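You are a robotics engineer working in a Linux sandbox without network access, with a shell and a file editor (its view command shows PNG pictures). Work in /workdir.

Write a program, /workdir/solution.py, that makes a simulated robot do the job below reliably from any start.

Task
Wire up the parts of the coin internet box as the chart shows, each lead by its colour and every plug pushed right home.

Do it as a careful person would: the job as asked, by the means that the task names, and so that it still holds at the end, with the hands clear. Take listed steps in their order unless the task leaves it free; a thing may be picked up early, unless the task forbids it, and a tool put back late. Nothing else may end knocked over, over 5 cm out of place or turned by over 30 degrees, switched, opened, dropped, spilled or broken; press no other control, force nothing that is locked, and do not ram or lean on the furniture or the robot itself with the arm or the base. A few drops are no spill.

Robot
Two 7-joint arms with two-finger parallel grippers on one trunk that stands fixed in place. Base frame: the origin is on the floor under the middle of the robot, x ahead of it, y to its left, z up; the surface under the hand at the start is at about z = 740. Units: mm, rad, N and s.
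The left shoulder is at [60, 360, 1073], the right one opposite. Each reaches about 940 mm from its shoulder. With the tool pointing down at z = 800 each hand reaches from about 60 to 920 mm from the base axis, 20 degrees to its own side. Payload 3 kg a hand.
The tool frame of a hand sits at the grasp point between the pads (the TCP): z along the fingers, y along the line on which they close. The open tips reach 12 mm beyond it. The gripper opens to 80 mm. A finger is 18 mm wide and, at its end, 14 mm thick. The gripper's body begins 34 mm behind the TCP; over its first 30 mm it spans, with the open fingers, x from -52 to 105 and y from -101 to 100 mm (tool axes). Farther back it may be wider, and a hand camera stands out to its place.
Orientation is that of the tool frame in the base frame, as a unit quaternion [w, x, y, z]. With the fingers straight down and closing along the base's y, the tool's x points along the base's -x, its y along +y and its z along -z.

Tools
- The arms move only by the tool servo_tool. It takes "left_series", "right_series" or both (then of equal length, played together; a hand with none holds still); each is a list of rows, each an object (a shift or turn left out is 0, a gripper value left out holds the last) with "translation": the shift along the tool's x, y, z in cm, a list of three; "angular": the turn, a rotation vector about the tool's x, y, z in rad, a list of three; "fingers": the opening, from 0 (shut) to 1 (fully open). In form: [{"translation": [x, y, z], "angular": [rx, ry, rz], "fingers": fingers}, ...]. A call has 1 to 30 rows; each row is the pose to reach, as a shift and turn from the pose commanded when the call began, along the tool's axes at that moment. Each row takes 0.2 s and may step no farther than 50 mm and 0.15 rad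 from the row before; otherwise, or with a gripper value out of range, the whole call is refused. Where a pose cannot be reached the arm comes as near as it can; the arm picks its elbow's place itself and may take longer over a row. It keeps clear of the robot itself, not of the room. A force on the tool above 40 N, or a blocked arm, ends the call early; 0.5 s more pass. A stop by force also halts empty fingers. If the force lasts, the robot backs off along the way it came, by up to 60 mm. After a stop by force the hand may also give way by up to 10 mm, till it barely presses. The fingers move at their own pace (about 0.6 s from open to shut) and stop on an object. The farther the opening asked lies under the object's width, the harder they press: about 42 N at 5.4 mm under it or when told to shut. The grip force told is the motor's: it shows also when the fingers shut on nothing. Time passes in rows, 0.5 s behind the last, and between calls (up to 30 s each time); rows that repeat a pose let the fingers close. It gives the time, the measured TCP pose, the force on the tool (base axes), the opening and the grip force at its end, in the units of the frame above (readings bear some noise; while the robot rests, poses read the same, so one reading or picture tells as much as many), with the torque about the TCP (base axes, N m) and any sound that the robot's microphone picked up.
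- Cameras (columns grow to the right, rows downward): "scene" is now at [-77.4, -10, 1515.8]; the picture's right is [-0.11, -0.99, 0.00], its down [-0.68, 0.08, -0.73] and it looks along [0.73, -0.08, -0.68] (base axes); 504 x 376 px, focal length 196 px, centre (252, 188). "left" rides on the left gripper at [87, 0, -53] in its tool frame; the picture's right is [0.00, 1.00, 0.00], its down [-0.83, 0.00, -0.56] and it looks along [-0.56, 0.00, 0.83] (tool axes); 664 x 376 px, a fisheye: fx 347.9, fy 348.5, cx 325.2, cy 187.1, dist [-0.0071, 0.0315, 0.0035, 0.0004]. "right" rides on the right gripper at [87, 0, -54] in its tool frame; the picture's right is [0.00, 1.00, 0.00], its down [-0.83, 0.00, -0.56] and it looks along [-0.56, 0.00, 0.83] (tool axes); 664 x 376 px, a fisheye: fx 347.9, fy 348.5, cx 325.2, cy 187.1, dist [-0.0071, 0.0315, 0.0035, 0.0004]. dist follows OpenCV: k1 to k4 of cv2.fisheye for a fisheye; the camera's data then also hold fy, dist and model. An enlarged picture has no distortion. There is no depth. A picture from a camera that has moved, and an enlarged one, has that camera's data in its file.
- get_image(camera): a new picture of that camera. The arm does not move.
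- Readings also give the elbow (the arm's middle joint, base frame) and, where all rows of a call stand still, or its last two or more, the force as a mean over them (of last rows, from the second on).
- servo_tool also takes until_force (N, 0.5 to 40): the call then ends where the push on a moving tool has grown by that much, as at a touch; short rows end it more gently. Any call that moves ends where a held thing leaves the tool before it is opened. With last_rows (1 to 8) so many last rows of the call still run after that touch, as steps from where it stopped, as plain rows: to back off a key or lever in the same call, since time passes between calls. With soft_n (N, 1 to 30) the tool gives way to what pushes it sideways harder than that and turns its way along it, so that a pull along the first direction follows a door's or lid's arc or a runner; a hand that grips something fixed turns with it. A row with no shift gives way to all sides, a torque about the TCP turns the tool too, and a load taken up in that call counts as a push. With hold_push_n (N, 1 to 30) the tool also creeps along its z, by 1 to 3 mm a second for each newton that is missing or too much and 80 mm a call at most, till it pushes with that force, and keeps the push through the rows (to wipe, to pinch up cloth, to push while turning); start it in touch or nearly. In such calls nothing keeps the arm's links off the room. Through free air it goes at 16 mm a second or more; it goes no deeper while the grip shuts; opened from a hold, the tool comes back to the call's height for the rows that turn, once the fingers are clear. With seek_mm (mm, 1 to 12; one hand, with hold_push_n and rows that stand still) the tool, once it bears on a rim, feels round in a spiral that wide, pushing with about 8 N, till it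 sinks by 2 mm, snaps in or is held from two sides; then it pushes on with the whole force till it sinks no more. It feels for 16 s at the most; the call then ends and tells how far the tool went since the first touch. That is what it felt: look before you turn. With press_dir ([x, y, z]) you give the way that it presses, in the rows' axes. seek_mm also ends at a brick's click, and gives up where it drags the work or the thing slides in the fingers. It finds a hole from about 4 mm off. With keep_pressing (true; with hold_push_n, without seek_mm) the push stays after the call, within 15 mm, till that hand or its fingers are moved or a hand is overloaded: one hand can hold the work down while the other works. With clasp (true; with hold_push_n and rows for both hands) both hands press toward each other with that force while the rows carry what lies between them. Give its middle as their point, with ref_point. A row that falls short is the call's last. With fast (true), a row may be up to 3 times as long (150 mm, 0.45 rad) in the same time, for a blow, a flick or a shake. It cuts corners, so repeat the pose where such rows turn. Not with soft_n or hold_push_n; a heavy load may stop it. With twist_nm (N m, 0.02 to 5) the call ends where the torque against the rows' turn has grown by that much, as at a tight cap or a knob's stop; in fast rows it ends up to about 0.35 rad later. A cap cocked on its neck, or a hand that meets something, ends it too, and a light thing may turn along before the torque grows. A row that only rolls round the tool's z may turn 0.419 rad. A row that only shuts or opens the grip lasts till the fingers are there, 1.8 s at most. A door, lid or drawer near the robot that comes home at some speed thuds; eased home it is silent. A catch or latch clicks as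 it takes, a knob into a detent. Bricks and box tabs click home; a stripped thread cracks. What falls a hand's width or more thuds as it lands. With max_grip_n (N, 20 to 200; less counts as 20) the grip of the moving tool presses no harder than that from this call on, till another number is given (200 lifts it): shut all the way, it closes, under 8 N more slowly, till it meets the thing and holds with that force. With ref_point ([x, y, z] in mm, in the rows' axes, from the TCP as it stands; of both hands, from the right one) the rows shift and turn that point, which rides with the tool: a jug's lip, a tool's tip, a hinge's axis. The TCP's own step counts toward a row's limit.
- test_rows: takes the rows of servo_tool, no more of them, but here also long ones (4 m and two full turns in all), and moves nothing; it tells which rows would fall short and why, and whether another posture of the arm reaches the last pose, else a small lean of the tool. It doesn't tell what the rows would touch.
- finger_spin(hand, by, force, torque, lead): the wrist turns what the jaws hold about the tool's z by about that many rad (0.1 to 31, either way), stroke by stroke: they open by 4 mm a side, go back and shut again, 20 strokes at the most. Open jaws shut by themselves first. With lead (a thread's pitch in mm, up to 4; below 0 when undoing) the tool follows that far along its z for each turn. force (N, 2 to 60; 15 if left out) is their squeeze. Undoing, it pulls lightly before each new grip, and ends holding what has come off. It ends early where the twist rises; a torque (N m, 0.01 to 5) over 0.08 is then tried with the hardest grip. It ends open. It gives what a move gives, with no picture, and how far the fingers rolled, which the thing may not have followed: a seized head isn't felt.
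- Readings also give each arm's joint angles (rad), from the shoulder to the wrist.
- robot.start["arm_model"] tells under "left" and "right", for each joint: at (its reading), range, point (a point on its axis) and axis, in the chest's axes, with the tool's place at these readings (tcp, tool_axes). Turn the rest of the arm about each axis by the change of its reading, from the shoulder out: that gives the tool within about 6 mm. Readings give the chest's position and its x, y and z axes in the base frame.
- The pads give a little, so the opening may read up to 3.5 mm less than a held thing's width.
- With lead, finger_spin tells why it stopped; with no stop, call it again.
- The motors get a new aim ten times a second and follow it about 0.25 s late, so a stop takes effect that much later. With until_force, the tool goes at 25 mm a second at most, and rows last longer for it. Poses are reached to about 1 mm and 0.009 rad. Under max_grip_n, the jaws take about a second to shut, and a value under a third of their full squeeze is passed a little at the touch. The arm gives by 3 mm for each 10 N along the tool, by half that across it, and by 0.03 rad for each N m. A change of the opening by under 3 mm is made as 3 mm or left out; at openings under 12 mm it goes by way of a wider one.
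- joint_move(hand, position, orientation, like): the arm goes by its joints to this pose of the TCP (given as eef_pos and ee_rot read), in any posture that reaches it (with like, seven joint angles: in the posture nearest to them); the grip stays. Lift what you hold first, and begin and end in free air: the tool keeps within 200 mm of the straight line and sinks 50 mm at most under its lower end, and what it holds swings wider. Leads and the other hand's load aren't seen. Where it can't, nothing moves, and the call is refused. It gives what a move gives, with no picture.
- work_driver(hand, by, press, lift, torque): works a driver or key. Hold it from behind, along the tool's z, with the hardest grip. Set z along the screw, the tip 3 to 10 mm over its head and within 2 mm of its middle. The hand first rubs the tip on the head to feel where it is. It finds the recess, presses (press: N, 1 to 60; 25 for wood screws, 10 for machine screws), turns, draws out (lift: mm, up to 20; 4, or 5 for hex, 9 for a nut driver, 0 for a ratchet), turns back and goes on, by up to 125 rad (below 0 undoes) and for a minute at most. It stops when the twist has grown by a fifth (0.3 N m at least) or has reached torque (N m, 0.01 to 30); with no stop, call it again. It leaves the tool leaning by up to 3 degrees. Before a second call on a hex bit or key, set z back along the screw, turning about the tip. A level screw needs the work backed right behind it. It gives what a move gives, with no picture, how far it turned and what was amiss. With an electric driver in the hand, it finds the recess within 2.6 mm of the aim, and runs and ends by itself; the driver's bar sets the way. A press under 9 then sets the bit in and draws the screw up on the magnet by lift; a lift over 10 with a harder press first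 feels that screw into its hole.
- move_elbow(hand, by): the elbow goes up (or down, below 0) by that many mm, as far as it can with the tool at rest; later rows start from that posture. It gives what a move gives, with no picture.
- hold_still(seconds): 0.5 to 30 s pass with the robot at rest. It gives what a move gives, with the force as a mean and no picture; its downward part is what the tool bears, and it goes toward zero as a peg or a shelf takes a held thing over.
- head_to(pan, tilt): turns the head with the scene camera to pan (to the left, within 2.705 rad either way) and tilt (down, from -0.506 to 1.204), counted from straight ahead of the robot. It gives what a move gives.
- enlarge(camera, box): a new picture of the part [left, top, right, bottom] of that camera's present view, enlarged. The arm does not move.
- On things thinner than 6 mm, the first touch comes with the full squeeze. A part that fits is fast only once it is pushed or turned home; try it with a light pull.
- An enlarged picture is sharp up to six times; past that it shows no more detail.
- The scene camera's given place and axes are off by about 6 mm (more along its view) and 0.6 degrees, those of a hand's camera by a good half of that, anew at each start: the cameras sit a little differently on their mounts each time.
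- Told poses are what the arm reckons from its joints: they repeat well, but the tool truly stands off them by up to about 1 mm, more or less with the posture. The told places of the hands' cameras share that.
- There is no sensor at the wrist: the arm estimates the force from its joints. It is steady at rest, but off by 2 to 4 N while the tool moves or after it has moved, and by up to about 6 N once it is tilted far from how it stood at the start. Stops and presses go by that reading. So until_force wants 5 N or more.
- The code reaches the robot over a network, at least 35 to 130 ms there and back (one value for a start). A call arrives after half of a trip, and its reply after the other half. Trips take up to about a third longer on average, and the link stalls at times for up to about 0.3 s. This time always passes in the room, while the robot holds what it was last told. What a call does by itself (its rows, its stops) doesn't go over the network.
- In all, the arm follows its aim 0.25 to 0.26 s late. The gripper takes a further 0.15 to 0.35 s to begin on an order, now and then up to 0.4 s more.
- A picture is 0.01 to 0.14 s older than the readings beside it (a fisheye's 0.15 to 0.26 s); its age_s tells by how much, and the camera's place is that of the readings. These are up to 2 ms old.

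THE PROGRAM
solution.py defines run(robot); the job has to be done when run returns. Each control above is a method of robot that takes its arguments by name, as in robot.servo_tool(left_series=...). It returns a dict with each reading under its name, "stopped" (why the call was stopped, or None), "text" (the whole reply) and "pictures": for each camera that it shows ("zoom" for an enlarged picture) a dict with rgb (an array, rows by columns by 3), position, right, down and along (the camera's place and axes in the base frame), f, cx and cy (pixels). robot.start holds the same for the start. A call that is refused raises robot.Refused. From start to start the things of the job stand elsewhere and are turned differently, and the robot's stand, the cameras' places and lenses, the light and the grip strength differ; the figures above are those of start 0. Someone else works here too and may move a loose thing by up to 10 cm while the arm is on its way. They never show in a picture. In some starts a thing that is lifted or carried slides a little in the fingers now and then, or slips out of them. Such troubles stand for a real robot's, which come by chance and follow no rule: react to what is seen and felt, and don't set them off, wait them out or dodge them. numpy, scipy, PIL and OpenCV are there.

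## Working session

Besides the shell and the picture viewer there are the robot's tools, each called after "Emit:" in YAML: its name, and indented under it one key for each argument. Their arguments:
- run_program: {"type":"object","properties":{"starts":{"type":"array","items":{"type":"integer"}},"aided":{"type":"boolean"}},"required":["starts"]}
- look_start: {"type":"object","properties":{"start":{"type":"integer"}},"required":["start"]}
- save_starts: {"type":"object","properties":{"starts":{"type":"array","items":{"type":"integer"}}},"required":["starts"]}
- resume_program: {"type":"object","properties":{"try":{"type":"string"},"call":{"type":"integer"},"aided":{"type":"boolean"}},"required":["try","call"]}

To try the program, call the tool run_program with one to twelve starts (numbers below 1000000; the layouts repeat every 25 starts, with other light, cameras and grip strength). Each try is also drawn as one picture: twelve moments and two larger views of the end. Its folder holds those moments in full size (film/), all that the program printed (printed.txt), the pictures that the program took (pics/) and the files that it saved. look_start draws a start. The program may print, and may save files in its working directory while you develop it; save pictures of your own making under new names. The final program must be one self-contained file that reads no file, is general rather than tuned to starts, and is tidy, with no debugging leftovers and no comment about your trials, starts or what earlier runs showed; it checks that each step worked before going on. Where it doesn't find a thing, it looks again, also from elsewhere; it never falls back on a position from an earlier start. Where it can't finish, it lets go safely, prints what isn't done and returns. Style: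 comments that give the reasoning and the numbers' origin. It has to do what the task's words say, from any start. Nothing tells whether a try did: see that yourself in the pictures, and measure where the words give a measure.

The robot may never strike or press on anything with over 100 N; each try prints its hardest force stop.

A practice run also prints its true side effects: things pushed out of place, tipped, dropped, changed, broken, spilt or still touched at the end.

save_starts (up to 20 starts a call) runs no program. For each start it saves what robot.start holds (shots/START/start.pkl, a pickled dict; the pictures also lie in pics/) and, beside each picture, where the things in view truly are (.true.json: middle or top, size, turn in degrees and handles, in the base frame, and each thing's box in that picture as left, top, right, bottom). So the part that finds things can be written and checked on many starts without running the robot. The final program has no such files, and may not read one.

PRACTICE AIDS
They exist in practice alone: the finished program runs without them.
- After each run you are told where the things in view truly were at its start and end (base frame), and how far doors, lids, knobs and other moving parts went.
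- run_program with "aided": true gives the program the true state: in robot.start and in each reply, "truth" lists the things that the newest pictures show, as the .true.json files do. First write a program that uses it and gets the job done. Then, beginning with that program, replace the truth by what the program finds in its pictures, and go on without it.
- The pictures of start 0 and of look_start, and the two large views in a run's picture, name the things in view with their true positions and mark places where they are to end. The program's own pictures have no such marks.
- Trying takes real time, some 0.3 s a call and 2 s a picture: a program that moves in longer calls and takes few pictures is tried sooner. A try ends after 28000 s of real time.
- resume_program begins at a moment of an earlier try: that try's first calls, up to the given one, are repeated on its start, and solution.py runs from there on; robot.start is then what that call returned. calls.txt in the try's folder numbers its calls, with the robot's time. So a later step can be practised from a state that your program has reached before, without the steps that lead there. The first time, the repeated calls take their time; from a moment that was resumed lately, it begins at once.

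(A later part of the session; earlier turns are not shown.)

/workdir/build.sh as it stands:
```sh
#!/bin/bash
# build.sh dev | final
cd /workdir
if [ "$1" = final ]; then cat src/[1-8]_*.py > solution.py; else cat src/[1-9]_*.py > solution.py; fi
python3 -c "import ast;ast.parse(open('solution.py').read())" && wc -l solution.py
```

```bash
cd /workdir; cat src/2_vision.py; cat dev/lib.py dev/brief.sh dev/mosaic.py
```

```text
# -------------------------------------------------------------------- vision


def camera_pose(place, axes, mount):
    """Eye and axes (rows: right, down, along) of the camera on a tool.

    mount is how the camera sits off its drawing: a shift and a turn in its own axes.
    """
    drawn = CAMERA_AXES @ axes.T
    eye = place + axes @ CAMERA_PLACE + mount[:3] @ drawn
    return eye, Rotation.from_rotvec(mount[3:], degrees=True).as_matrix() @ drawn


class View:
    """An enlarged (so undistorted) picture, with its camera's eye and axes."""

    def __init__(self, picture, eye, axes):
        self.picture, self.eye, self.axes = picture, eye, axes

    def in_camera(self, points):
        return (points - self.eye) @ self.axes.T

    def pixels(self, points):
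        rays, lens = self.in_camera(points), self.picture
        return rays[..., :2] / np.maximum(rays[..., 2:], 1) * lens["f"] + (lens["cx"], lens["cy"])


class Sheet:
    """A view redrawn to scale on a plane, step mm to the pixel.

    The plane runs through centre; columns grow along across and rows along up.
    """

    def __init__(self, view, centre, across, up, size, step):
        self.eye, self.step = view.eye, step
        self.basis = np.array([across, up], float)
        self.normal = np.cross(across, up)
        half = np.round(np.array(size) / 2 / step).astype(int)
        self.origin = centre - half * step @ self.basis
        grid = np.stack(np.meshgrid(np.arange(2 * half[0] + 1), np.arange(2 * half[1] + 1)), -1)
        self.points = self.origin + grid * step @ self.basis
        source = view.pixels(self.points).astype(np.float32)
        rgb = np.asarray(view.picture["rgb"], np.float32)
        self.seen = ((source >= 0) & (source <= np.array(rgb.shape[1::-1]) - 1)).all(-1)
        self.rgb = cv2.remap(rgb, source, None, cv2.INTER_LINEAR, borderMode=cv2.BORDER_REPLICATE)

    def pixels(self, points):
        """Where points on or off the plane show in this sheet."""
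        rays = points - self.eye
        reach = (self.origin - self.eye) @ self.normal / (rays @ self.normal)
        return (self.eye + rays * reach[..., None] - self.origin) @ self.basis.T / self.step

    def best_place(self, image, pattern):
        """The point where a pattern of weights (odd-sized) answers most, and its answer."""
        answers = cv2.matchTemplate(image.astype(np.float32), pattern.astype(np.float32), cv2.TM_CCORR)
        _, answer, _, (column, row) = cv2.minMaxLoc(answers)
        point = row + pattern.shape[0] // 2, column + pattern.shape[1] // 2
        return self.points[point], answer if self.seen[point] else 0.0


def find_finger_mark(view, side):
    """The direction, in camera axes, of one finger's mark (view in tool axes), or None."""
    # The window allows for a camera that sits 10 mm off.
    sheet = Sheet(view, FINGER_MARK * (1, side, 1), (0, side, 0), (0, 0, 1), (32, 42), 0.1)
    along, out = np.mgrid[-100:101, -45:46] * 0.1
    backing = (out > 0) & (out < 4) & (along < 0)
    pad = (out < 0) & (out > -4) & (along < 0)
    beyond = (out > 0) & (out < 4) & (along > 0) & (along < 4)
    pattern = 2 * backing / backing.sum() - pad / pad.sum() - beyond / beyond.sum()
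    point, answer = sheet.best_place(np.log(sheet.rgb.min(2) + 15), pattern)
    # White against black and wood answers with about 2.
    return view.in_camera(point) if answer > 1.2 else None


def find_timer(view):
    """The foot of the timer's face as (x, y, yaw) in the view's frame, or None.

    The timer is the one big teal thing.  Drawn on the level of the board, the
    near edge of its patch is the true foot of its face.
    """
    centre = np.array([view.eye[0] + 270, view.eye[1], BOARD_Z])
    sheet = Sheet(view, centre, (0, 1, 0), (1, 0, 0), (1000, 500), 2.0)
    red, green, blue = np.moveaxis(sheet.rgb, 2, 0)
    teal = (blue > 1.3 * red + 3) & (blue > 0.95 * green) & sheet.seen
    teal = cv2.morphologyEx(teal.astype(np.uint8), cv2.MORPH_OPEN, np.ones((3, 3)))  # rubs out the blue cable
    count, patches, stats, _ = cv2.connectedComponentsWithStats(teal)
    if count < 2:
        return None
    patch = patches == 1 + np.argmax(stats[1:, cv2.CC_STAT_AREA])
    columns = np.flatnonzero(patch.any(0))
    edge = sheet.points[patch.argmax(0)[columns], columns, :2]
    best = edge[:0]
    for a, b in zip(edge[::4], edge[40::4]):  # the longest straight stretch of that edge
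        on_line = edge[np.abs((edge - a) @ ((b - a)[::-1] * (1, -1))) < 3 * np.linalg.norm(b - a)]
        best = max(best, on_line, key=len)
    if len(best) < 60 or abs(np.ptp(best[:, 1]) - TIMER_WIDTH) > 20:
        return None
    slope, offset = np.polyfit(best[:, 1], best[:, 0], 1)
    y = (best[0, 1] + best[-1, 1]) / 2
    return slope * y + offset, y, -np.degrees(np.arctan(slope))


def find_socket(view, socket, within):
    """The middle of a socket's hole, up to within mm from where it should be, or None."""
    size = np.array([16, 12]) + 2 * np.array(within)
    sheet = Sheet(view, np.array([0, socket.y, SOCKET_Z]), (0, 1, 0), (0, 0, 1), size, 0.1)
    up, across = np.abs(np.mgrid[-60:61, -80:81] * 0.1)
    hole = np.array(socket.kind.hole) / 2
    out = np.hypot(across, up) - hole[0] if len(hole) == 1 else np.maximum(across - hole[0], up - hole[1])
    # Every hole is dark inside a thin bright rim, whatever the colour of its box.
    rim, inside = (out > 0) & (out < 0.7), (out < -0.1) & (out > -1.5)
    point, answer = sheet.best_place(np.log(sheet.rgb.mean(2) + 12), rim / rim.sum() - inside / inside.sum())
    return point if answer > 0.5 and sheet.seen.mean() > 0.9 else None


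def find_top_edge(view, plug, socket):
    """How much higher than thought a held plug is, going by the top edge of its body.

    The edge shows between the pads against the bare face of the box, under the socket.
    """
    edge = plug.place + (HALF_BODY - 0.5, 0, plug.kind.height / 2)
    sheet = Sheet(view, edge, (0, 1, 0), (0, 0, 1), (5, 11), 0.1)
    colour = np.log(sheet.rgb.mean(1) + 10)
    change = np.linalg.norm(colour[6:] - colour[:-6], axis=1)
    rim = sheet.pixels(np.array([0, socket.y, SOCKET_Z - socket.kind.hole[-1] / 2 - 1.8]))[1]
    change = change[:max(int(rim) - 6, 3)]
    tops = np.flatnonzero((change[1:-1] >= change[:-2]) & (change[1:-1] > change[2:])
                          & (change[1:-1] > max(0.25, 0.4 * change.max())))
    return sheet.points[tops[-1] + 4, 0, 2] - edge[2] if len(tops) else 0.0


class Colours:
    """What each pixel of a sheet on the table's level shows.

    Colours are taken as log ratios to the wood around them, which takes out
    the light, the shadows and the camera's colour cast.  The thresholds lie
    about halfway between the wood and each lead.  share[name] runs from 0 to 1;
    "pale" stands for white and grey alike.
    """

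    def __init__(self, sheet, edge):
        self.sheet = sheet
        x = sheet.points[..., 0]
        self.table = sheet.seen & (x < BOARD_X - 2) & (x > edge + 2)
        wood = np.where(self.table[..., None], sheet.rgb, np.median(sheet.rgb[self.table], 0))
        coarse = cv2.resize(wood, None, fx=sheet.step / 3, fy=sheet.step / 3, interpolation=cv2.INTER_AREA)
        wood = cv2.resize(cv2.medianBlur(coarse.astype(np.uint8), 27), x.shape[::-1]).astype(np.float32)
        ratio = np.log(cv2.GaussianBlur(sheet.rgb, (0, 0), 0.7) + 8) - np.log(wood + 8)
        self.light = ratio.mean(2)
        reddish, yellowish = ratio[..., 0] - ratio[..., 1], ratio[..., 1] - ratio[..., 2]
        self.cool = -0.62 * reddish - 0.78 * yellowish

        def over(value, threshold):
            return np.clip((value - threshold) / 0.16 + 0.5, 0, 1)

        self.valid = sheet.seen & (x < 2)  # farther on, the boxes hide the table
        blue = over(self.cool - 0.5 * self.light, 0.55)
        self.neutral = over(self.cool, 0.2) * (1 - blue) * (x > edge + 2)  # the floor is neutral too
        self.share = {
            "blue": blue * self.valid,
            "red": over(reddish - 0.3 * yellowish, 0.3) * self.valid,
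            "yellow": over(yellowish - reddish + 0.3 * self.light, 0.28) * (self.light > -0.35) * self.valid,
            "pale": self.neutral * over(self.light, -0.35) * self.valid,
        }
        self.filled = np.clip(sum(self.share.values()), 0, 1)

    def hide(self, plug):
        """Takes a plug that is already in its socket out of the picture."""
        parts = [part * 1.15 for part in plug_shape(plug.kind)]
        covered = silhouette(self.sheet, parts, plug.place, turn(plug.heading), self.valid.shape) > 0
        self.valid &= ~covered
        for share in (self.filled, *self.share.values()):
            share[covered] = 0


def tint(colour):
    return "pale" if colour in ("white", "grey") else colour


def plug_shape(kind):
    """Corners of a plug's tip, its body (with rounded edges), its cone and the start of its cable."""
    signs = np.array(list(itertools.product((-1, 1), repeat=3)))
    half = np.array([HALF_BODY, kind.width / 2, kind.height / 2])
    body = np.vstack([signs * (half - 0.9 * (1 - axis)) for axis in np.eye(3)])
    tip = signs * (kind.tip / 2, kind.tip_width / 2, kind.tip_height / 2) + (HALF_BODY + kind.tip / 2, 0, 0)
    ring = np.array([(0, np.cos(a), np.sin(a)) for a in np.arange(8) * np.pi / 4])
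    cone = np.vstack([4 * ring - (HALF_BODY, 0, 0), 2.5 * ring - (HALF_BODY + RELIEF, 0, 0)])
    stub = np.vstack([CABLE / 2 * ring - (HALF_BODY + RELIEF + length, 0, 0) for length in (0, 8)])
    return tip, body, cone, stub


def silhouette(sheet, parts, place, axes, shape, corner=(0, 0)):
    """A plug drawn into a window of a sheet: 1 for its tip, 2 for the rest."""
    drawing = np.zeros(shape, np.uint8)
    for part, value in zip(parts, (1, 2, 2, 2)):
        outline = (sheet.pixels(part @ axes.T + place) - corner) * 16
        cv2.fillConvexPoly(drawing, cv2.convexHull(outline.astype(np.int32)), value, shift=4)
    return drawing


def climb(score, start, steps, rounds):
    """The nearest top of score, by steps along each axis that halve every round."""
    best, top = np.array(start, float), score(start)
    for moves in (np.diag(steps) / 2 ** n for n in range(rounds)):
        for _ in range(12):
            before = top
            for move in (*moves, *-moves):
                value = score(best + move)
                if value > top:
                    best, top = best + move, value
            if top == before:
                break
    return best, top


def fit_plug(colours, colour, kind, place, headings):
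    """The plug near place whose silhouette covers the most of its colour and the least wood.

    Its match is 1 for a perfect cover.  Other leads count neither way, so a
    cable that lies across the plug doesn't pull the fit aside.
    """
    sheet, parts = colours.sheet, plug_shape(kind)
    middle, reach = sheet.pixels(np.array(place, float)).astype(int), int(45 / sheet.step)
    corner, far = np.maximum(middle - reach, 0), middle + reach
    window = np.s_[corner[1]:far[1], corner[0]:far[0]]
    own, filled, valid = colours.share[tint(colour)][window], colours.filled[window], colours.valid[window]
    for_body = (own - (1 - filled)) * valid
    # A tip is metal: pale or dark, but never a lead's colour.
    metal = np.maximum(colours.neutral[window], np.clip(-colours.light[window] * 3 - 1, 0, 1) * (1 - filled))
    for_tip = 1.5 * (metal - 0.5) * valid

    def draw(pose, parts=parts[:3], shape=own.shape, corner=corner):
        return silhouette(sheet, parts, (pose[0], pose[1], place[2]), turn(pose[2]), shape, corner)

    def score(pose, parts=parts[:3]):
        drawing = draw(pose, parts)
        return for_body[drawing == 2].sum() + for_tip[drawing == 1].sum()

    first = max(([*place[:2], heading] for heading in headings), key=score)
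    starts = [first] if len(headings) == 1 else [first, np.add(first, (0, 0, 180))]
    # The cable bends, so it only helps to tell the plug's back from its front.
    pose, top = max((climb(score, start, (2, 2, 8), 4) for start in starts), key=lambda found: score(found[0], parts))
    body = draw(pose) == 2
    whole = (draw(pose, shape=(2 * reach, 2 * reach), corner=middle - reach) == 2).sum()  # also what the sheet cuts off
    plug = Plug(colour, kind, (pose[0], pose[1], place[2]), wrapped(pose[2]), top / whole)
    if body.any():
        plug.light = np.percentile(colours.light[window][body], 65)
        plug.covered = (filled - own)[body].mean()
    return plug


def find_in_socket(colours, socket):
    """How far a plug stands out of that socket, or None if there is none."""
    sheet, parts = colours.sheet, plug_shape(socket.kind)[:3]
    worth = (colours.share[tint(socket.colour)] - (1 - colours.filled)) * colours.valid
    fits = []
    for gap, aside in itertools.product(np.arange(-2, socket.kind.tip, 0.5), (-1.5, 0, 1.5)):
        body = silhouette(sheet, parts, seated(socket, gap).place + (0, aside, 0), np.eye(3), worth.shape) == 2
        fits.append((worth[body].sum(), (body & colours.valid).sum(), gap))
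    score, area, gap = max(fits)
    return gap if score > 0.4 * area else None


def find_plugs(colours, sockets):
    """Every likely plug in one sheet, of the colours and kinds that those sockets take."""
    found, step = [], colours.sheet.step
    for colour, kind in {(socket.colour, socket.kind) for socket in sockets}:
        # A body fills a 10 mm square, which a cable or two can't; 20 mm centre it.
        share = colours.share[tint(colour)].astype(np.float32)
        thick = cv2.blur(share, (int(10 / step),) * 2) > 0.68
        mass = cv2.GaussianBlur(share, (0, 0), 6 / step) * thick
        tops = thick & (mass == cv2.dilate(mass, np.ones((int(16 / step),) * 2)))
        for point in colours.sheet.points[tops][np.argsort(-mass[tops])][:6]:
            found.append(fit_plug(colours, colour, kind, (*point[:2], kind.height / 2), range(0, 360, 15)))
    return found


def sort_out(found, sockets):
    """The best set of plugs for those sockets, with no two in one place."""
    def worth(plug):
        # White is about 0.75 lighter than the wood (log ratio) and grey 0.55.
        lean = {"white": 1, "grey": -1}.get(plug.colour, 0)
        return plug.match + lean * np.clip(plug.light - 0.64, -0.1, 0.1)

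    def distinct(plugs):
        return all(np.linalg.norm(a.place - b.place) > 11 for a, b in itertools.combinations(plugs, 2))

    plugs = []
    for shade in {tint(socket.colour) for socket in sockets}:
        choices = [[None] + [plug for plug in found if (plug.colour, plug.kind) == (socket.colour, socket.kind)
                             and plug.match > 0.5]
                   for socket in sockets if tint(socket.colour) == shade]
        sets = ([plug for plug in choice if plug] for choice in itertools.product(*choices))
        plugs += max(filter(distinct, sets), key=lambda chosen: sum(map(worth, chosen)))
    return plugs


import sys,glob,types,pickle,time,numpy as np,cv2
from PIL import Image
def module():
    m=types.ModuleType('sol'); exec(compile(''.join(open(f).read() for f in sorted(glob.glob('/workdir/src/[1-8]_*.py'))),'/workdir/solution.py','exec'),m.__dict__); return m
S=module()
def q2R(q): return S.Rotation.from_quat([*q[1:],q[0]]).as_matrix()
def save(a,n='dev/t.png'): Image.fromarray(np.clip(a,0,255).astype('uint8')).save(n)
import os,re
import json
def looks(run):
    L=pickle.load(open(f'runs/{run}/log.pkl','rb'))
    F=sorted(glob.glob(f'runs/{run}/pics/*_zoom.png'),key=lambda f:int(os.path.basename(f).split('_')[0]));k=0
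    for l in L:
        k0=k
        while k<len(F):
            j=json.load(open(F[k][:-4]+'.json'));k+=1
            if abs(j['f']-l['pic']['f'])<0.2 and abs(j['cx']-l['pic']['cx'])<0.2 and abs(j['cy']-l['pic']['cy'])<0.2: l['file']=F[k-1];break
        else: k=k0
        l['run']=run
    return [l for l in L if 'file' in l]
def truth_plugs(l):
    out=[]
    for t in l['truth'] or []:
        if t['name'].endswith('plug'): out.append((t['name'].split()[0],np.array(t['centre'])-(790,round((l['origin'][1]+15)/50)*50-15,740),S.wrapped(t['yaw']+90),t['tilt'],t))
    return out
def view(l):
    return S.View(dict(l['pic'],rgb=np.array(Image.open(l['file']).convert('RGB'))),l['eye'],l['axes'])
def sheet(ims,cols,size=None):
    if size: ims=[cv2.resize(i,(size,int(size*i.shape[0]/i.shape[1])),interpolation=cv2.INTER_AREA) for i in ims]
    h=max(i.shape[0] for i in ims);w=max(i.shape[1] for i in ims)
    out=np.zeros((h*((len(ims)+cols-1)//cols),w*cols,3),np.uint8)
    for k,i in enumerate(ims): out[k//cols*h:k//cols*h+i.shape[0],k%cols*w:k%cols*w+i.shape[1]]=i
    return out
#!/bin/bash
# brief.sh RUN : one line per step
for d in /workdir/runs/$1_start*; do echo "== $(basename $d) steps $(grep -c 'STEP' $d/log.txt) $(tail -1 $d/log.txt)"; grep -E 'Setback|MISSING|Stopped|PLANNED|Not plugged|All nine|Error|text:|STEP (tug|press)|limit' $d/log.txt | cut -c1-${2:-170}; done
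from lib import *
# mosaic.py RUN n1 n2 ... : the survey nearest before each call number, rectified
def mosaic(L,n):
    Q=[l for l in L if l['span']==185 and l['n']<=n and l['eye'][2]>430][-4:]
    out=None
    for l in Q:
        sh=S.Sheet(view(l),np.array([-105,-90,6.]),(0,-1,0),(-1,0,0),(1060,290),0.8)
        w=np.where(sh.seen,1/(1+np.abs(sh.points[...,1]-l['target'][1])),0)
        if out is None: out,W=sh.rgb.copy(),w
        else: out[w>W]=sh.rgb[w>W];W=np.maximum(W,w)
    out=np.clip(out*120/np.median(out[...,0]),0,255).astype('uint8');cv2.putText(out,f'{Q[0]["run"]} {Q[-1]["n"]}',(5,350),0,.7,(255,255,0),2);return out
if __name__=='__main__':
    ims=[]
    for a in sys.argv[1:]:
        if 'start' in a: L=looks(a)
        else: ims.append(mosaic(L,int(a)))
    save(sheet(ims,1 if len(ims)<4 else 2,None if len(ims)<4 else 900))
```

```bash
cd /workdir; ./build.sh dev; dev/brief.sh 015 150 | head -90; nproc; free -g | head -2
```

```text
1556 solution.py
== 015_start0 steps 13 [305] real 1188
[243] STEP tug blue left [-110.0, -26.0] -45 pose [-135.0, 7.0, 13.0, -55.0, 0.0] o 24 c 0.6 [-140.0, 67.0, 16.0, -81.0, 0.0]
[305] All nine plugs are home.
== 015_start11 steps 17 [398] real 1454
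[207] STEP press red right [-18.0, -355.0] 0 pose [-22.0, -355.0, 54.0, 0.0, 25.0] o 24 c 3.0 MODEM 12V
[235] STEP press red right [-18.0, -355.0] 0 pose [-22.0, -355.0, 54.0, 0.0, 25.0] o 24 c 6.0 MODEM 12V
[360] STEP tug yellow left [-107.0, 106.0] 73 pose [-125.0, 49.0, 13.0, 52.0, 0.0] o 24 c 2.3 [-130.0, -56.0, 16.0, 58.0, 0.0]
[398] All nine plugs are home.
== 015_start2 steps 14 [336] real 1219
[96] PLANNED fetch red right [-16.0, -219.0] 67 pose [-22.0, -217.0, 24.0, -8.0, 35.0] o 64 c 5.4 [-125.0, -216.0, 24.0, -8.0, 35.0]
[96] Setback: from near by, the red lead can't be gripped as planned
[104] STEP tug red right [-16.0, -219.0] 69 pose [-98.0, -374.0, 13.0, 45.0, 0.0] o 24 c 4.7 [-170.0, -599.0, 16.0, 68.0, 0.0]
[124] TABLE b(-125,32|-87|1.2) b(-111,362|79|1.1) g(-124,132|-84|1.0) r(-115,-430|65|1.0) wU(-118,-323|-70|1.1) w(-121,-22|78|1.0) y(-151,-391|-90|1.1
[336] All nine plugs are home.
== 015_start23 steps 16 [397] real 1652
[98] STEP tug white right [-31.0, -91.0] 52 pose [-91.0, -186.0, 13.0, 36.0, 0.0] o 24 c 3.7 [-170.0, -381.0, 16.0, 40.0, 0.0]
[161] STEP press white right [-19.0, -78.0] 0 pose [-23.0, -78.0, 54.0, 0.0, 25.0] o 24 c 3.0 TIMER 5V
[169]    . servo r 28 {'until_force': 36.0} [-21.9, -77.6, 57.1] F [-2.1, 0.1, 5.5] o 11.2  row 17 (right hand): F passed its limit at 41 N (the readi
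[316] STEP press white right [-24.0, -78.0] 0 pose [-28.0, -78.0, 54.0, 0.0, 25.0] o 24 c 6.0 TIMER 5V
[324]    . servo r 30 {'until_force': 36.0} [-25.9, -77.9, 54.8] F [-4.2, -0.5, 4.4] o 10.8  row 16 (right hand): F passed its limit at 40 N (the read
[397] All nine plugs are home.
== 015_start24 steps 20 [426] real 1541
[21] TABLE b(-132,305|79|1.1) g(-42,63|-95|0.9) r(-58,-482|-79|1.0) r(-120,-178|101|1.0) wU(-63,-372|-87|1.1) w(-77,-63|91|0.9) y(-153,-490|-85|1.0) y
[39] TABLE b(-131,304|80|1.1) g(-41,63|-95|0.9) r(-58,-483|-79|1.0) r(-120,-178|101|1.0) wU(-64,-358|-79|1.1) w(-120,-54|87|0.9) y(-153,-490|-85|1.0) 
[57] TABLE b(-131,305|80|1.1) g(-41,63|-94|0.9) r(-58,-484|-79|1.0) r(-122,-179|99|1.0) wU(-118,-364|-89|1.1) w(-120,-56|96|0.9) y(-153,-490|-85|1.0) 
[75] TABLE b(-131,305|80|1.1) g(-41,63|-95|0.9) r(-120,-439|-75|1.0) r(-122,-137|100|1.0) wU(-124,-363|-93|1.1) w(-120,-54|94|0.9) y(-153,-490|-86|1.0
[93] TABLE b(-131,305|80|1.2) g(-116,64|-113|0.9) r(-120,-439|-75|1.0) r(-122,-138|99|1.0) wU(-124,-363|-93|1.1) w(-120,-54|94|0.9) y(-154,-490|-86|1.
[96] STEP tug blue left [-220.0, 21.0] 0 pose [-188.0, 71.0, 13.0, -90.0, 0.0] o 24 c 3.0 [-120.0, 251.0, 16.0, -88.0, 0.0]
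[215] Setback: the grip on the blue plug reads 12.2 mm
[254] Setback: the grip on the blue plug reads 12.4 mm
[270] Setback: the grip on the blue plug reads 18.4 mm
[286] Setback: the grip on the blue plug reads 18.6 mm
[344] STEP tug blue left [-170.0, -78.0] -121 pose [-138.0, -8.0, 13.0, -92.0, 0.0] o 24 c 1.5 [-160.0, 82.0, 16.0, -89.0, 0.0]
[387] STEP tug red right [-130.0, -121.0] 88 pose [-119.0, -233.0, 13.0, 97.0, 0.0] o 24 c 2.4 [-110.0, -353.0, 16.0, 96.0, 0.0]
[426] All nine plugs are home.
== 015_start3 steps 12 [288] real 1015
[288] All nine plugs are home.
== 015_start4 steps 16 [325] real 1185
[79] Setback: the blue lead is out of the right arm's reach
[88] Setback: the blue lead is out of the right arm's reach
[192] Setback: the right hand's way is not clear
[201] Setback: the right hand's way is not clear
[325] All nine plugs are home.
== 015_start5 steps 14 [312] real 1370
[103] STEP tug blue left [-30.0, 172.0] 59 pose [-132.0, 15.0, 13.0, 49.0, 0.0] o 24 c 6.2 [-130.0, -75.0, 16.0, 69.0, 0.0]
[106] Setback: the fingers landed on something by the blue lead
[140] STEP tug blue left [-29.0, 171.0] 60 pose [-84.0, 59.0, 13.0, 32.0, 0.0] o 24 c 10.8 [-190.0, 299.0, 16.0, -18.0, 0.0]
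[143] Setback: the fingers landed on something by the blue lead
[277] Setback: stopped in row 7 (left hand): the force on the tool changed by as much as was asked; the commanded pose now lies on the row's line, as 
[297] Setback: stopped in row 17 (right hand): the force on the tool changed by as much as was asked; the commanded pose now lies on the row's line, a
[303] Setback: stopped in row 2 (right hand): the force on the tool changed by as much as was asked; the commanded pose now lies on the row's line, as
[305] Setback: stopped in row 1 (right hand): the force on the tool changed by as much as was asked; the commanded pose now lies on the row's line, as
[307] Setback: stopped in row 1 (right hand): the force on the tool changed by as much as was asked; the commanded pose now lies on the row's line, as
[309] Setback: stopped in row 1 (right hand): the force on the tool changed by as much as was asked; the commanded pose now lies on the row's line, as
[311] Setback: stopped in row 1 (right hand): the force on the tool changed by as much as was asked; the commanded pose now lies on the row's line, as
[312] Stopped: the right hand can't get clear
[312] Not plugged in: TIMER COIN, TIMER NET
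2
               total        used        free      shared  buff/cache   available
Mem:               3           0           3           0           0           3
```

Emit:
run_program:
  starts: [101,106,107,108,109,110,112,113,114,115,116,117]
  aided: true

```text
start 101: the program ran to its end; ended at 640 s after 310 calls; force stops 0; side effects: none; picture: runs/016_start101/film.png
truly, at the start (base frame, mm): blue lead middle [628.0, 33.0, 743.0]; blue plug middle [658.0, 198.0, 746.0], turned -9.0 degrees; blue plug middle [602.0, -132.0, 746.0], turned 173.0 degrees; yellow lead middle [622.0, -298.0, 742.0]; yellow plug middle [634.0, -1.0, 746.0], turned -7.0 degrees; yellow plug middle [618.0, -596.0, 746.0], turned 179.0 degrees; white lead middle [711.0, -209.0, 743.0]; white plug middle [687.0, -55.0, 746.0], turned 8.0 degrees; white plug middle [735.0, -363.0, 746.0], turned -172.0 degrees; red lead middle [745.0, -445.0, 743.0]; red plug middle [772.0, -292.0, 746.0], turned -10.0 degrees; red plug middle [718.0, -599.0, 746.0], turned 170.0 degrees; grey lead middle [743.0, 136.0, 746.0]; grey plug middle [755.0, -19.0, 746.0], turned 175.0 degrees
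truly, at the end (base frame, mm): blue lead middle [693.0, 33.0, 769.0]; blue plug middle [777.0, 115.0, 783.0], turned -90.0 degrees; blue plug middle [777.0, -39.0, 783.0], turned -90.0 degrees; yellow lead middle [657.0, -291.0, 756.0]; yellow plug middle [777.0, -91.0, 783.0], turned -89.0 degrees; yellow plug middle [777.0, -480.0, 783.0], turned -90.0 degrees; white lead middle [693.0, -200.0, 774.0]; white plug middle [776.0, -143.0, 783.0], turned -90.0 degrees; white plug middle [775.0, -247.0, 784.0], turned -90.0 degrees; red lead middle [694.0, -369.0, 772.0]; red plug middle [775.0, -303.0, 783.0], turned -90.0 degrees; red plug middle [776.0, -420.0, 783.0], turned -90.0 degrees; grey lead middle [733.0, 127.0, 758.0]; grey plug middle [778.0, 13.0, 783.0], turned -90.0 degrees

start 106: the program ran to its end; ended at 626 s after 306 calls; force stops 0; side effects: none; picture: runs/016_start106/film.png
truly, at the start (base frame, mm): blue lead middle [643.0, 119.0, 743.0]; blue plug middle [641.0, 286.0, 746.0], turned 1.0 degrees; blue plug middle [645.0, -48.0, 746.0], turned -179.0 degrees; yellow lead middle [735.0, -191.0, 742.0]; yellow plug middle [744.0, 107.0, 746.0], turned -2.0 degrees; yellow plug middle [725.0, -488.0, 746.0], turned 178.0 degrees; white lead middle [762.0, -184.0, 743.0]; white plug middle [760.0, -28.0, 746.0], turned 1.0 degrees; white plug middle [765.0, -339.0, 746.0], turned -179.0 degrees; red lead middle [653.0, -288.0, 743.0]; red plug middle [663.0, -133.0, 746.0], turned -4.0 degrees; red plug middle [643.0, -443.0, 746.0], turned 176.0 degrees; grey lead middle [729.0, 180.0, 746.0]; grey plug middle [720.0, 21.0, 746.0], turned -180.0 degrees
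truly, at the end (base frame, mm): blue lead middle [703.0, 70.0, 761.0]; blue plug middle [777.0, 165.0, 783.0], turned -90.0 degrees; blue plug middle [777.0, 11.0, 783.0], turned -90.0 degrees; yellow lead middle [717.0, -186.0, 760.0]; yellow plug middle [777.0, -41.0, 783.0], turned -90.0 degrees; yellow plug middle [777.0, -430.0, 783.0], turned -90.0 degrees; white lead middle [693.0, -149.0, 771.0]; white plug middle [776.0, -93.0, 783.0], turned -90.0 degrees; white plug middle [775.0, -197.0, 783.0], turned -90.0 degrees; red lead middle [694.0, -318.0, 770.0]; red plug middle [776.0, -253.0, 783.0], turned -90.0 degrees; red plug middle [776.0, -370.0, 783.0], turned -90.0 degrees; grey lead middle [732.0, 176.0, 758.0]; grey plug middle [778.0, 63.0, 783.0], turned -90.0 degrees

start 107: the program ran to its end; ended at 555 s after 274 calls; force stops 0; side effects: none; picture: runs/016_start107/film.png
truly, at the start (base frame, mm): blue lead middle [665.0, 175.0, 743.0]; blue plug middle [678.0, 341.0, 746.0], turned -4.0 degrees; blue plug middle [652.0, 8.0, 746.0], turned 176.0 degrees; yellow lead middle [628.0, -161.0, 742.0]; yellow plug middle [627.0, 136.0, 746.0], turned 0.0 degrees; yellow plug middle [630.0, -459.0, 746.0], turned -180.0 degrees; white lead middle [684.0, -219.0, 743.0]; white plug middle [656.0, -73.0, 746.0], turned 26.0 degrees; white plug middle [646.0, -366.0, 746.0], turned 152.0 degrees; red lead middle [713.0, -326.0, 744.0]; red plug middle [652.0, -185.0, 747.0], turned 30.0 degrees; red plug middle [756.0, -475.0, 746.0], turned -165.0 degrees; grey lead middle [714.0, 194.0, 746.0]; grey plug middle [687.0, 39.0, 746.0], turned 178.0 degrees
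truly, at the end (base frame, mm): blue lead middle [693.0, 83.0, 769.0]; blue plug middle [777.0, 165.0, 783.0], turned -90.0 degrees; blue plug middle [777.0, 11.0, 782.0], turned -90.0 degrees; yellow lead middle [657.0, -238.0, 756.0]; yellow plug middle [777.0, -41.0, 783.0], turned -90.0 degrees; yellow plug middle [777.0, -430.0, 783.0], turned -90.0 degrees; white lead middle [693.0, -150.0, 771.0]; white plug middle [776.0, -93.0, 783.0], turned -90.0 degrees; white plug middle [775.0, -197.0, 783.0], turned -90.0 degrees; red lead middle [694.0, -318.0, 770.0]; red plug middle [776.0, -253.0, 783.0], turned -90.0 degrees; red plug middle [776.0, -370.0, 783.0], turned -90.0 degrees; grey lead middle [732.0, 177.0, 758.0]; grey plug middle [778.0, 63.0, 783.0], turned -90.0 degrees

start 108: the program ran to its end; ended at 1402 s after 753 calls; force stops 0; side effects: none; picture: runs/016_start108/film.png
truly, at the start (base frame, mm): blue lead middle [656.0, 199.0, 743.0]; blue plug middle [666.0, 366.0, 746.0], turned -3.0 degrees; blue plug middle [645.0, 31.0, 746.0], turned 177.0 degrees; yellow lead middle [599.0, -88.0, 742.0]; yellow plug middle [601.0, 209.0, 746.0], turned 0.0 degrees; yellow plug middle [597.0, -386.0, 746.0], turned 180.0 degrees; white lead middle [713.0, -203.0, 743.0]; white plug middle [707.0, -47.0, 746.0], turned 2.0 degrees; white plug middle [719.0, -358.0, 746.0], turned -178.0 degrees; red lead middle [758.0, -246.0, 743.0]; red plug middle [749.0, -90.0, 746.0], turned 3.0 degrees; red plug middle [766.0, -401.0, 746.0], turned -177.0 degrees; grey lead middle [744.0, 213.0, 745.0]; grey plug middle [740.0, 50.0, 746.0], turned -178.0 degrees
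truly, at the end (base frame, mm): blue lead middle [693.0, 133.0, 770.0]; blue plug middle [777.0, 215.0, 784.0], turned -89.0 degrees; blue plug middle [777.0, 61.0, 783.0], turned -90.0 degrees; yellow lead middle [657.0, -190.0, 756.0]; yellow plug middle [777.0, 9.0, 783.0], turned -89.0 degrees; yellow plug middle [777.0, -380.0, 783.0], turned -91.0 degrees; white lead middle [708.0, -109.0, 759.0]; white plug middle [776.0, -43.0, 783.0], turned -90.0 degrees; white plug middle [775.0, -147.0, 783.0], turned -90.0 degrees; red lead middle [717.0, -224.0, 763.0]; red plug middle [775.0, -203.0, 783.0], turned -91.0 degrees; red plug middle [775.0, -319.0, 782.0], turned -92.0 degrees; grey lead middle [731.0, 222.0, 757.0]; grey plug middle [778.0, 113.0, 783.0], turned -90.0 degrees

start 109: the program ran to its end; ended at 967 s after 469 calls; force stops 1, the hardest at 41 N; side effects: none; picture: runs/016_start109/film.png
truly, at the start (base frame, mm): blue lead middle [692.0, 79.0, 743.0]; blue plug middle [726.0, 243.0, 746.0], turned -11.0 degrees; blue plug middle [658.0, -85.0, 746.0], turned 169.0 degrees; yellow lead middle [636.0, -360.0, 742.0]; yellow plug middle [617.0, -63.0, 746.0], turned 4.0 degrees; yellow plug middle [655.0, -657.0, 746.0], turned -176.0 degrees; white lead middle [702.0, -305.0, 743.0]; white plug middle [685.0, -151.0, 746.0], turned 6.0 degrees; white plug middle [719.0, -460.0, 746.0], turned -174.0 degrees; red lead middle [754.0, -328.0, 743.0]; red plug middle [755.0, -173.0, 746.0], turned -1.0 degrees; red plug middle [752.0, -484.0, 746.0], turned 179.0 degrees; grey lead middle [732.0, 98.0, 747.0]; grey plug middle [748.0, -52.0, 746.0], turned -177.0 degrees
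truly, at the end (base frame, mm): blue lead middle [692.0, -16.0, 770.0]; blue plug middle [777.0, 65.0, 783.0], turned -90.0 degrees; blue plug middle [777.0, -89.0, 783.0], turned -90.0 degrees; yellow lead middle [657.0, -341.0, 756.0]; yellow plug middle [777.0, -141.0, 783.0], turned -90.0 degrees; yellow plug middle [777.0, -530.0, 783.0], turned -90.0 degrees; white lead middle [701.0, -259.0, 762.0]; white plug middle [776.0, -193.0, 783.0], turned -90.0 degrees; white plug middle [775.0, -297.0, 783.0], turned -90.0 degrees; red lead middle [695.0, -418.0, 768.0]; red plug middle [776.0, -353.0, 782.0], turned -90.0 degrees; red plug middle [776.0, -470.0, 782.0], turned -90.0 degrees; grey lead middle [732.0, 77.0, 758.0]; grey plug middle [778.0, -37.0, 782.0], turned -90.0 degrees

start 110: the program ran to its end; ended at 1071 s after 511 calls; force stops 2, the hardest at 44 N; side effects: none; picture: runs/016_start110/film.png
truly, at the start (base frame, mm): blue lead middle [764.0, -56.0, 743.0]; blue plug middle [745.0, 109.0, 746.0], turned 13.0 degrees; blue plug middle [769.0, -223.0, 746.0], turned -177.0 degrees; yellow lead middle [602.0, -234.0, 742.0]; yellow plug middle [609.0, 64.0, 746.0], turned -1.0 degrees; yellow plug middle [595.0, -531.0, 746.0], turned 179.0 degrees; white lead middle [737.0, -189.0, 743.0]; white plug middle [719.0, -35.0, 746.0], turned 7.0 degrees; white plug middle [752.0, -344.0, 746.0], turned -174.0 degrees; red lead middle [673.0, -407.0, 743.0]; red plug middle [675.0, -252.0, 746.0], turned -1.0 degrees; red plug middle [669.0, -563.0, 746.0], turned 179.0 degrees; grey lead middle [719.0, 140.0, 746.0]; grey plug middle [695.0, -16.0, 746.0], turned 175.0 degrees
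truly, at the end (base frame, mm): blue lead middle [717.0, 2.0, 779.0]; blue plug middle [777.0, 114.0, 783.0], turned -88.0 degrees; blue plug middle [777.0, -40.0, 783.0], turned -88.0 degrees; yellow lead middle [658.0, -288.0, 754.0]; yellow plug middle [777.0, -91.0, 783.0], turned -90.0 degrees; yellow plug middle [777.0, -480.0, 783.0], turned -91.0 degrees; white lead middle [723.0, -150.0, 777.0]; white plug middle [776.0, -143.0, 783.0], turned -91.0 degrees; white plug middle [775.0, -247.0, 783.0], turned -90.0 degrees; red lead middle [696.0, -350.0, 800.0]; red plug middle [775.0, -303.0, 784.0], turned -90.0 degrees; red plug middle [775.0, -419.0, 784.0], turned -92.0 degrees; grey lead middle [725.0, 121.0, 764.0]; grey plug middle [778.0, 13.0, 783.0], turned -90.0 degrees

start 112: the program ran to its end; ended at 624 s after 302 calls; force stops 1, the hardest at 40 N; side effects: none; picture: runs/016_start112/film.png
truly, at the start (base frame, mm): blue lead middle [663.0, 41.0, 743.0]; blue plug middle [660.0, 208.0, 746.0], turned 1.0 degrees; blue plug middle [666.0, -126.0, 746.0], turned -179.0 degrees; yellow lead middle [605.0, -188.0, 742.0]; yellow plug middle [595.0, 109.0, 746.0], turned 2.0 degrees; yellow plug middle [615.0, -485.0, 746.0], turned -178.0 degrees; white lead middle [700.0, -263.0, 743.0]; white plug middle [699.0, -107.0, 746.0], turned 0.0 degrees; white plug middle [702.0, -418.0, 746.0], turned -180.0 degrees; red lead middle [677.0, -386.0, 743.0]; red plug middle [688.0, -231.0, 746.0], turned -5.0 degrees; red plug middle [666.0, -541.0, 746.0], turned 175.0 degrees; grey lead middle [740.0, 120.0, 746.0]; grey plug middle [739.0, -41.0, 746.0], turned -176.0 degrees
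truly, at the end (base frame, mm): blue lead middle [693.0, 34.0, 768.0]; blue plug middle [777.0, 115.0, 783.0], turned -90.0 degrees; blue plug middle [777.0, -39.0, 783.0], turned -90.0 degrees; yellow lead middle [657.0, -288.0, 756.0]; yellow plug middle [777.0, -91.0, 783.0], turned -90.0 degrees; yellow plug middle [777.0, -480.0, 783.0], turned -91.0 degrees; white lead middle [693.0, -200.0, 772.0]; white plug middle [776.0, -143.0, 783.0], turned -90.0 degrees; white plug middle [775.0, -247.0, 783.0], turned -89.0 degrees; red lead middle [694.0, -368.0, 772.0]; red plug middle [776.0, -303.0, 783.0], turned -90.0 degrees; red plug middle [776.0, -420.0, 783.0], turned -90.0 degrees; grey lead middle [732.0, 125.0, 757.0]; grey plug middle [778.0, 13.0, 783.0], turned -90.0 degrees

start 113: the program ran to its end; ended at 978 s after 477 calls; force stops 1, the hardest at 40 N; side effects: none; picture: runs/016_start113/film.png
truly, at the start (base frame, mm): blue lead middle [677.0, 234.0, 743.0]; blue plug middle [670.0, 401.0, 746.0], turned 3.0 degrees; blue plug middle [683.0, 67.0, 746.0], turned -178.0 degrees; yellow lead middle [743.0, -119.0, 742.0]; yellow plug middle [744.0, 179.0, 746.0], turned -1.0 degrees; yellow plug middle [737.0, -415.0, 746.0], turned 169.0 degrees; white lead middle [716.0, -158.0, 743.0]; white plug middle [707.0, -3.0, 746.0], turned 3.0 degrees; white plug middle [722.0, -314.0, 746.0], turned -180.0 degrees; red lead middle [667.0, -237.0, 743.0]; red plug middle [675.0, -81.0, 746.0], turned -4.0 degrees; red plug middle [658.0, -392.0, 746.0], turned 176.0 degrees; grey lead middle [725.0, 252.0, 746.0]; grey plug middle [735.0, 103.0, 746.0], turned -176.0 degrees
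truly, at the end (base frame, mm): blue lead middle [694.0, 146.0, 769.0]; blue plug middle [777.0, 216.0, 783.0], turned -92.0 degrees; blue plug middle [777.0, 61.0, 783.0], turned -90.0 degrees; yellow lead middle [657.0, -189.0, 756.0]; yellow plug middle [777.0, 9.0, 783.0], turned -90.0 degrees; yellow plug middle [777.0, -380.0, 783.0], turned -91.0 degrees; white lead middle [693.0, -100.0, 771.0]; white plug middle [776.0, -43.0, 783.0], turned -90.0 degrees; white plug middle [775.0, -147.0, 783.0], turned -90.0 degrees; red lead middle [695.0, -267.0, 770.0]; red plug middle [776.0, -203.0, 783.0], turned -90.0 degrees; red plug middle [776.0, -320.0, 783.0], turned -90.0 degrees; grey lead middle [733.0, 227.0, 760.0]; grey plug middle [778.0, 113.0, 783.0], turned -90.0 degrees

start 114: the program ran to its end; ended at 776 s after 376 calls; force stops 0; side effects: none; picture: runs/016_start114/film.png
truly, at the start (base frame, mm): blue lead middle [650.0, 65.0, 743.0]; blue plug middle [642.0, 232.0, 746.0], turned 3.0 degrees; blue plug middle [658.0, -102.0, 746.0], turned -177.0 degrees; yellow lead middle [599.0, -207.0, 742.0]; yellow plug middle [600.0, 91.0, 746.0], turned 0.0 degrees; yellow plug middle [597.0, -504.0, 746.0], turned 180.0 degrees; white lead middle [756.0, -212.0, 743.0]; white plug middle [759.0, -56.0, 746.0], turned -7.0 degrees; white plug middle [760.0, -368.0, 746.0], turned 179.0 degrees; red lead middle [720.0, -315.0, 743.0]; red plug middle [773.0, -168.0, 747.0], turned -23.0 degrees; red plug middle [670.0, -462.0, 746.0], turned 160.0 degrees; grey lead middle [724.0, 154.0, 746.0]; grey plug middle [724.0, 4.0, 746.0], turned 174.0 degrees
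truly, at the end (base frame, mm): blue lead middle [693.0, 33.0, 770.0]; blue plug middle [777.0, 115.0, 783.0], turned -90.0 degrees; blue plug middle [777.0, -39.0, 783.0], turned -90.0 degrees; yellow lead middle [657.0, -288.0, 756.0]; yellow plug middle [777.0, -91.0, 783.0], turned -90.0 degrees; yellow plug middle [777.0, -480.0, 783.0], turned -90.0 degrees; white lead middle [695.0, -203.0, 769.0]; white plug middle [776.0, -143.0, 783.0], turned -89.0 degrees; white plug middle [775.0, -247.0, 783.0], turned -90.0 degrees; red lead middle [694.0, -368.0, 770.0]; red plug middle [776.0, -303.0, 783.0], turned -90.0 degrees; red plug middle [776.0, -420.0, 783.0], turned -90.0 degrees; grey lead middle [732.0, 127.0, 758.0]; grey plug middle [778.0, 13.0, 783.0], turned -90.0 degrees

start 115: the program ran to its end; ended at 796 s after 383 calls; force stops 0; side effects: none; picture: runs/016_start115/film.png
truly, at the start (base frame, mm): blue lead middle [693.0, 165.0, 743.0]; blue plug middle [717.0, 331.0, 746.0], turned -8.0 degrees; blue plug middle [669.0, -1.0, 746.0], turned 172.0 degrees; yellow lead middle [701.0, -173.0, 742.0]; yellow plug middle [694.0, 124.0, 746.0], turned 1.0 degrees; yellow plug middle [710.0, -471.0, 746.0], turned -179.0 degrees; white lead middle [760.0, -307.0, 744.0]; white plug middle [753.0, -152.0, 746.0], turned 1.0 degrees; white plug middle [770.0, -462.0, 746.0], turned -177.0 degrees; red lead middle [756.0, -391.0, 743.0]; red plug middle [778.0, -239.0, 746.0], turned -2.0 degrees; red plug middle [741.0, -543.0, 746.0], turned -177.0 degrees; grey lead middle [732.0, 163.0, 745.0]; grey plug middle [711.0, 1.0, 746.0], turned -177.0 degrees
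truly, at the end (base frame, mm): blue lead middle [701.0, 72.0, 761.0]; blue plug middle [777.0, 165.0, 783.0], turned -89.0 degrees; blue plug middle [777.0, 11.0, 783.0], turned -89.0 degrees; yellow lead middle [714.0, -186.0, 757.0]; yellow plug middle [777.0, -41.0, 783.0], turned -90.0 degrees; yellow plug middle [777.0, -430.0, 782.0], turned -91.0 degrees; white lead middle [693.0, -149.0, 771.0]; white plug middle [776.0, -93.0, 783.0], turned -90.0 degrees; white plug middle [775.0, -197.0, 783.0], turned -90.0 degrees; red lead middle [692.0, -312.0, 775.0]; red plug middle [776.0, -253.0, 783.0], turned -33.0 degrees; red plug middle [776.0, -370.0, 783.0], turned -90.0 degrees; grey lead middle [730.0, 172.0, 757.0]; grey plug middle [778.0, 63.0, 783.0], turned -90.0 degrees

start 116: the program ran to its end; ended at 668 s after 341 calls; force stops 0; side effects: none; picture: runs/016_start116/film.png
truly, at the start (base frame, mm): blue lead middle [659.0, 97.0, 743.0]; blue plug middle [662.0, 265.0, 746.0], turned -2.0 degrees; blue plug middle [666.0, -70.0, 746.0], turned -175.0 degrees; yellow lead middle [634.0, -185.0, 742.0]; yellow plug middle [641.0, 113.0, 746.0], turned -3.0 degrees; yellow plug middle [630.0, -482.0, 746.0], turned 179.0 degrees; white lead middle [737.0, -224.0, 743.0]; white plug middle [708.0, -71.0, 746.0], turned 11.0 degrees; white plug middle [749.0, -379.0, 749.0], turned 179.0 degrees; red lead middle [761.0, -368.0, 743.0]; red plug middle [765.0, -212.0, 746.0], turned -2.0 degrees; red plug middle [761.0, -523.0, 746.0], turned 179.0 degrees; grey lead middle [735.0, 184.0, 746.0]; grey plug middle [747.0, 28.0, 746.0], turned -175.0 degrees
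truly, at the end (base frame, mm): blue lead middle [693.0, 83.0, 769.0]; blue plug middle [777.0, 165.0, 783.0], turned -90.0 degrees; blue plug middle [777.0, 11.0, 783.0], turned -90.0 degrees; yellow lead middle [657.0, -240.0, 756.0]; yellow plug middle [777.0, -41.0, 783.0], turned -90.0 degrees; yellow plug middle [777.0, -430.0, 783.0], turned -90.0 degrees; white lead middle [693.0, -152.0, 771.0]; white plug middle [775.0, -93.0, 782.0], turned -90.0 degrees; white plug middle [775.0, -197.0, 784.0], turned -90.0 degrees; red lead middle [702.0, -332.0, 767.0]; red plug middle [776.0, -253.0, 783.0], turned -108.0 degrees; red plug middle [776.0, -370.0, 783.0], turned -89.0 degrees; grey lead middle [732.0, 176.0, 758.0]; grey plug middle [778.0, 63.0, 783.0], turned -90.0 degrees

start 117: the program ran to its end; ended at 813 s after 437 calls; force stops 0; side effects: none; picture: runs/016_start117/film.png
truly, at the start (base frame, mm): blue lead middle [610.0, 93.0, 743.0]; blue plug middle [618.0, 260.0, 746.0], turned -2.0 degrees; blue plug middle [603.0, -75.0, 746.0], turned 178.0 degrees; yellow lead middle [730.0, -228.0, 742.0]; yellow plug middle [684.0, 66.0, 746.0], turned 9.0 degrees; yellow plug middle [777.0, -522.0, 746.0], turned -171.0 degrees; white lead middle [740.0, -262.0, 743.0]; white plug middle [730.0, -106.0, 746.0], turned 4.0 degrees; white plug middle [736.0, -417.0, 747.0], turned 170.0 degrees; red lead middle [700.0, -377.0, 743.0]; red plug middle [665.0, -225.0, 746.0], turned 13.0 degrees; red plug middle [736.0, -528.0, 746.0], turned -167.0 degrees; grey lead middle [722.0, 206.0, 746.0]; grey plug middle [723.0, 58.0, 746.0], turned 176.0 degrees
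truly, at the end (base frame, mm): blue lead middle [695.0, 77.0, 769.0]; blue plug middle [777.0, 165.0, 783.0], turned -89.0 degrees; blue plug middle [777.0, 11.0, 782.0], turned -89.0 degrees; yellow lead middle [690.0, -192.0, 746.0]; yellow plug middle [675.0, 11.0, 746.0], turned 30.0 degrees; yellow plug middle [575.0, -396.0, 747.0], turned -169.0 degrees; white lead middle [727.0, -161.0, 761.0]; white plug middle [776.0, -93.0, 783.0], turned -114.0 degrees; white plug middle [775.0, -197.0, 783.0], turned -90.0 degrees; red lead middle [729.0, -275.0, 773.0]; red plug middle [776.0, -253.0, 783.0], turned -90.0 degrees; red plug middle [776.0, -370.0, 783.0], turned -91.0 degrees; grey lead middle [732.0, 177.0, 758.0]; grey plug middle [778.0, 63.0, 783.0], turned -90.0 degrees
```

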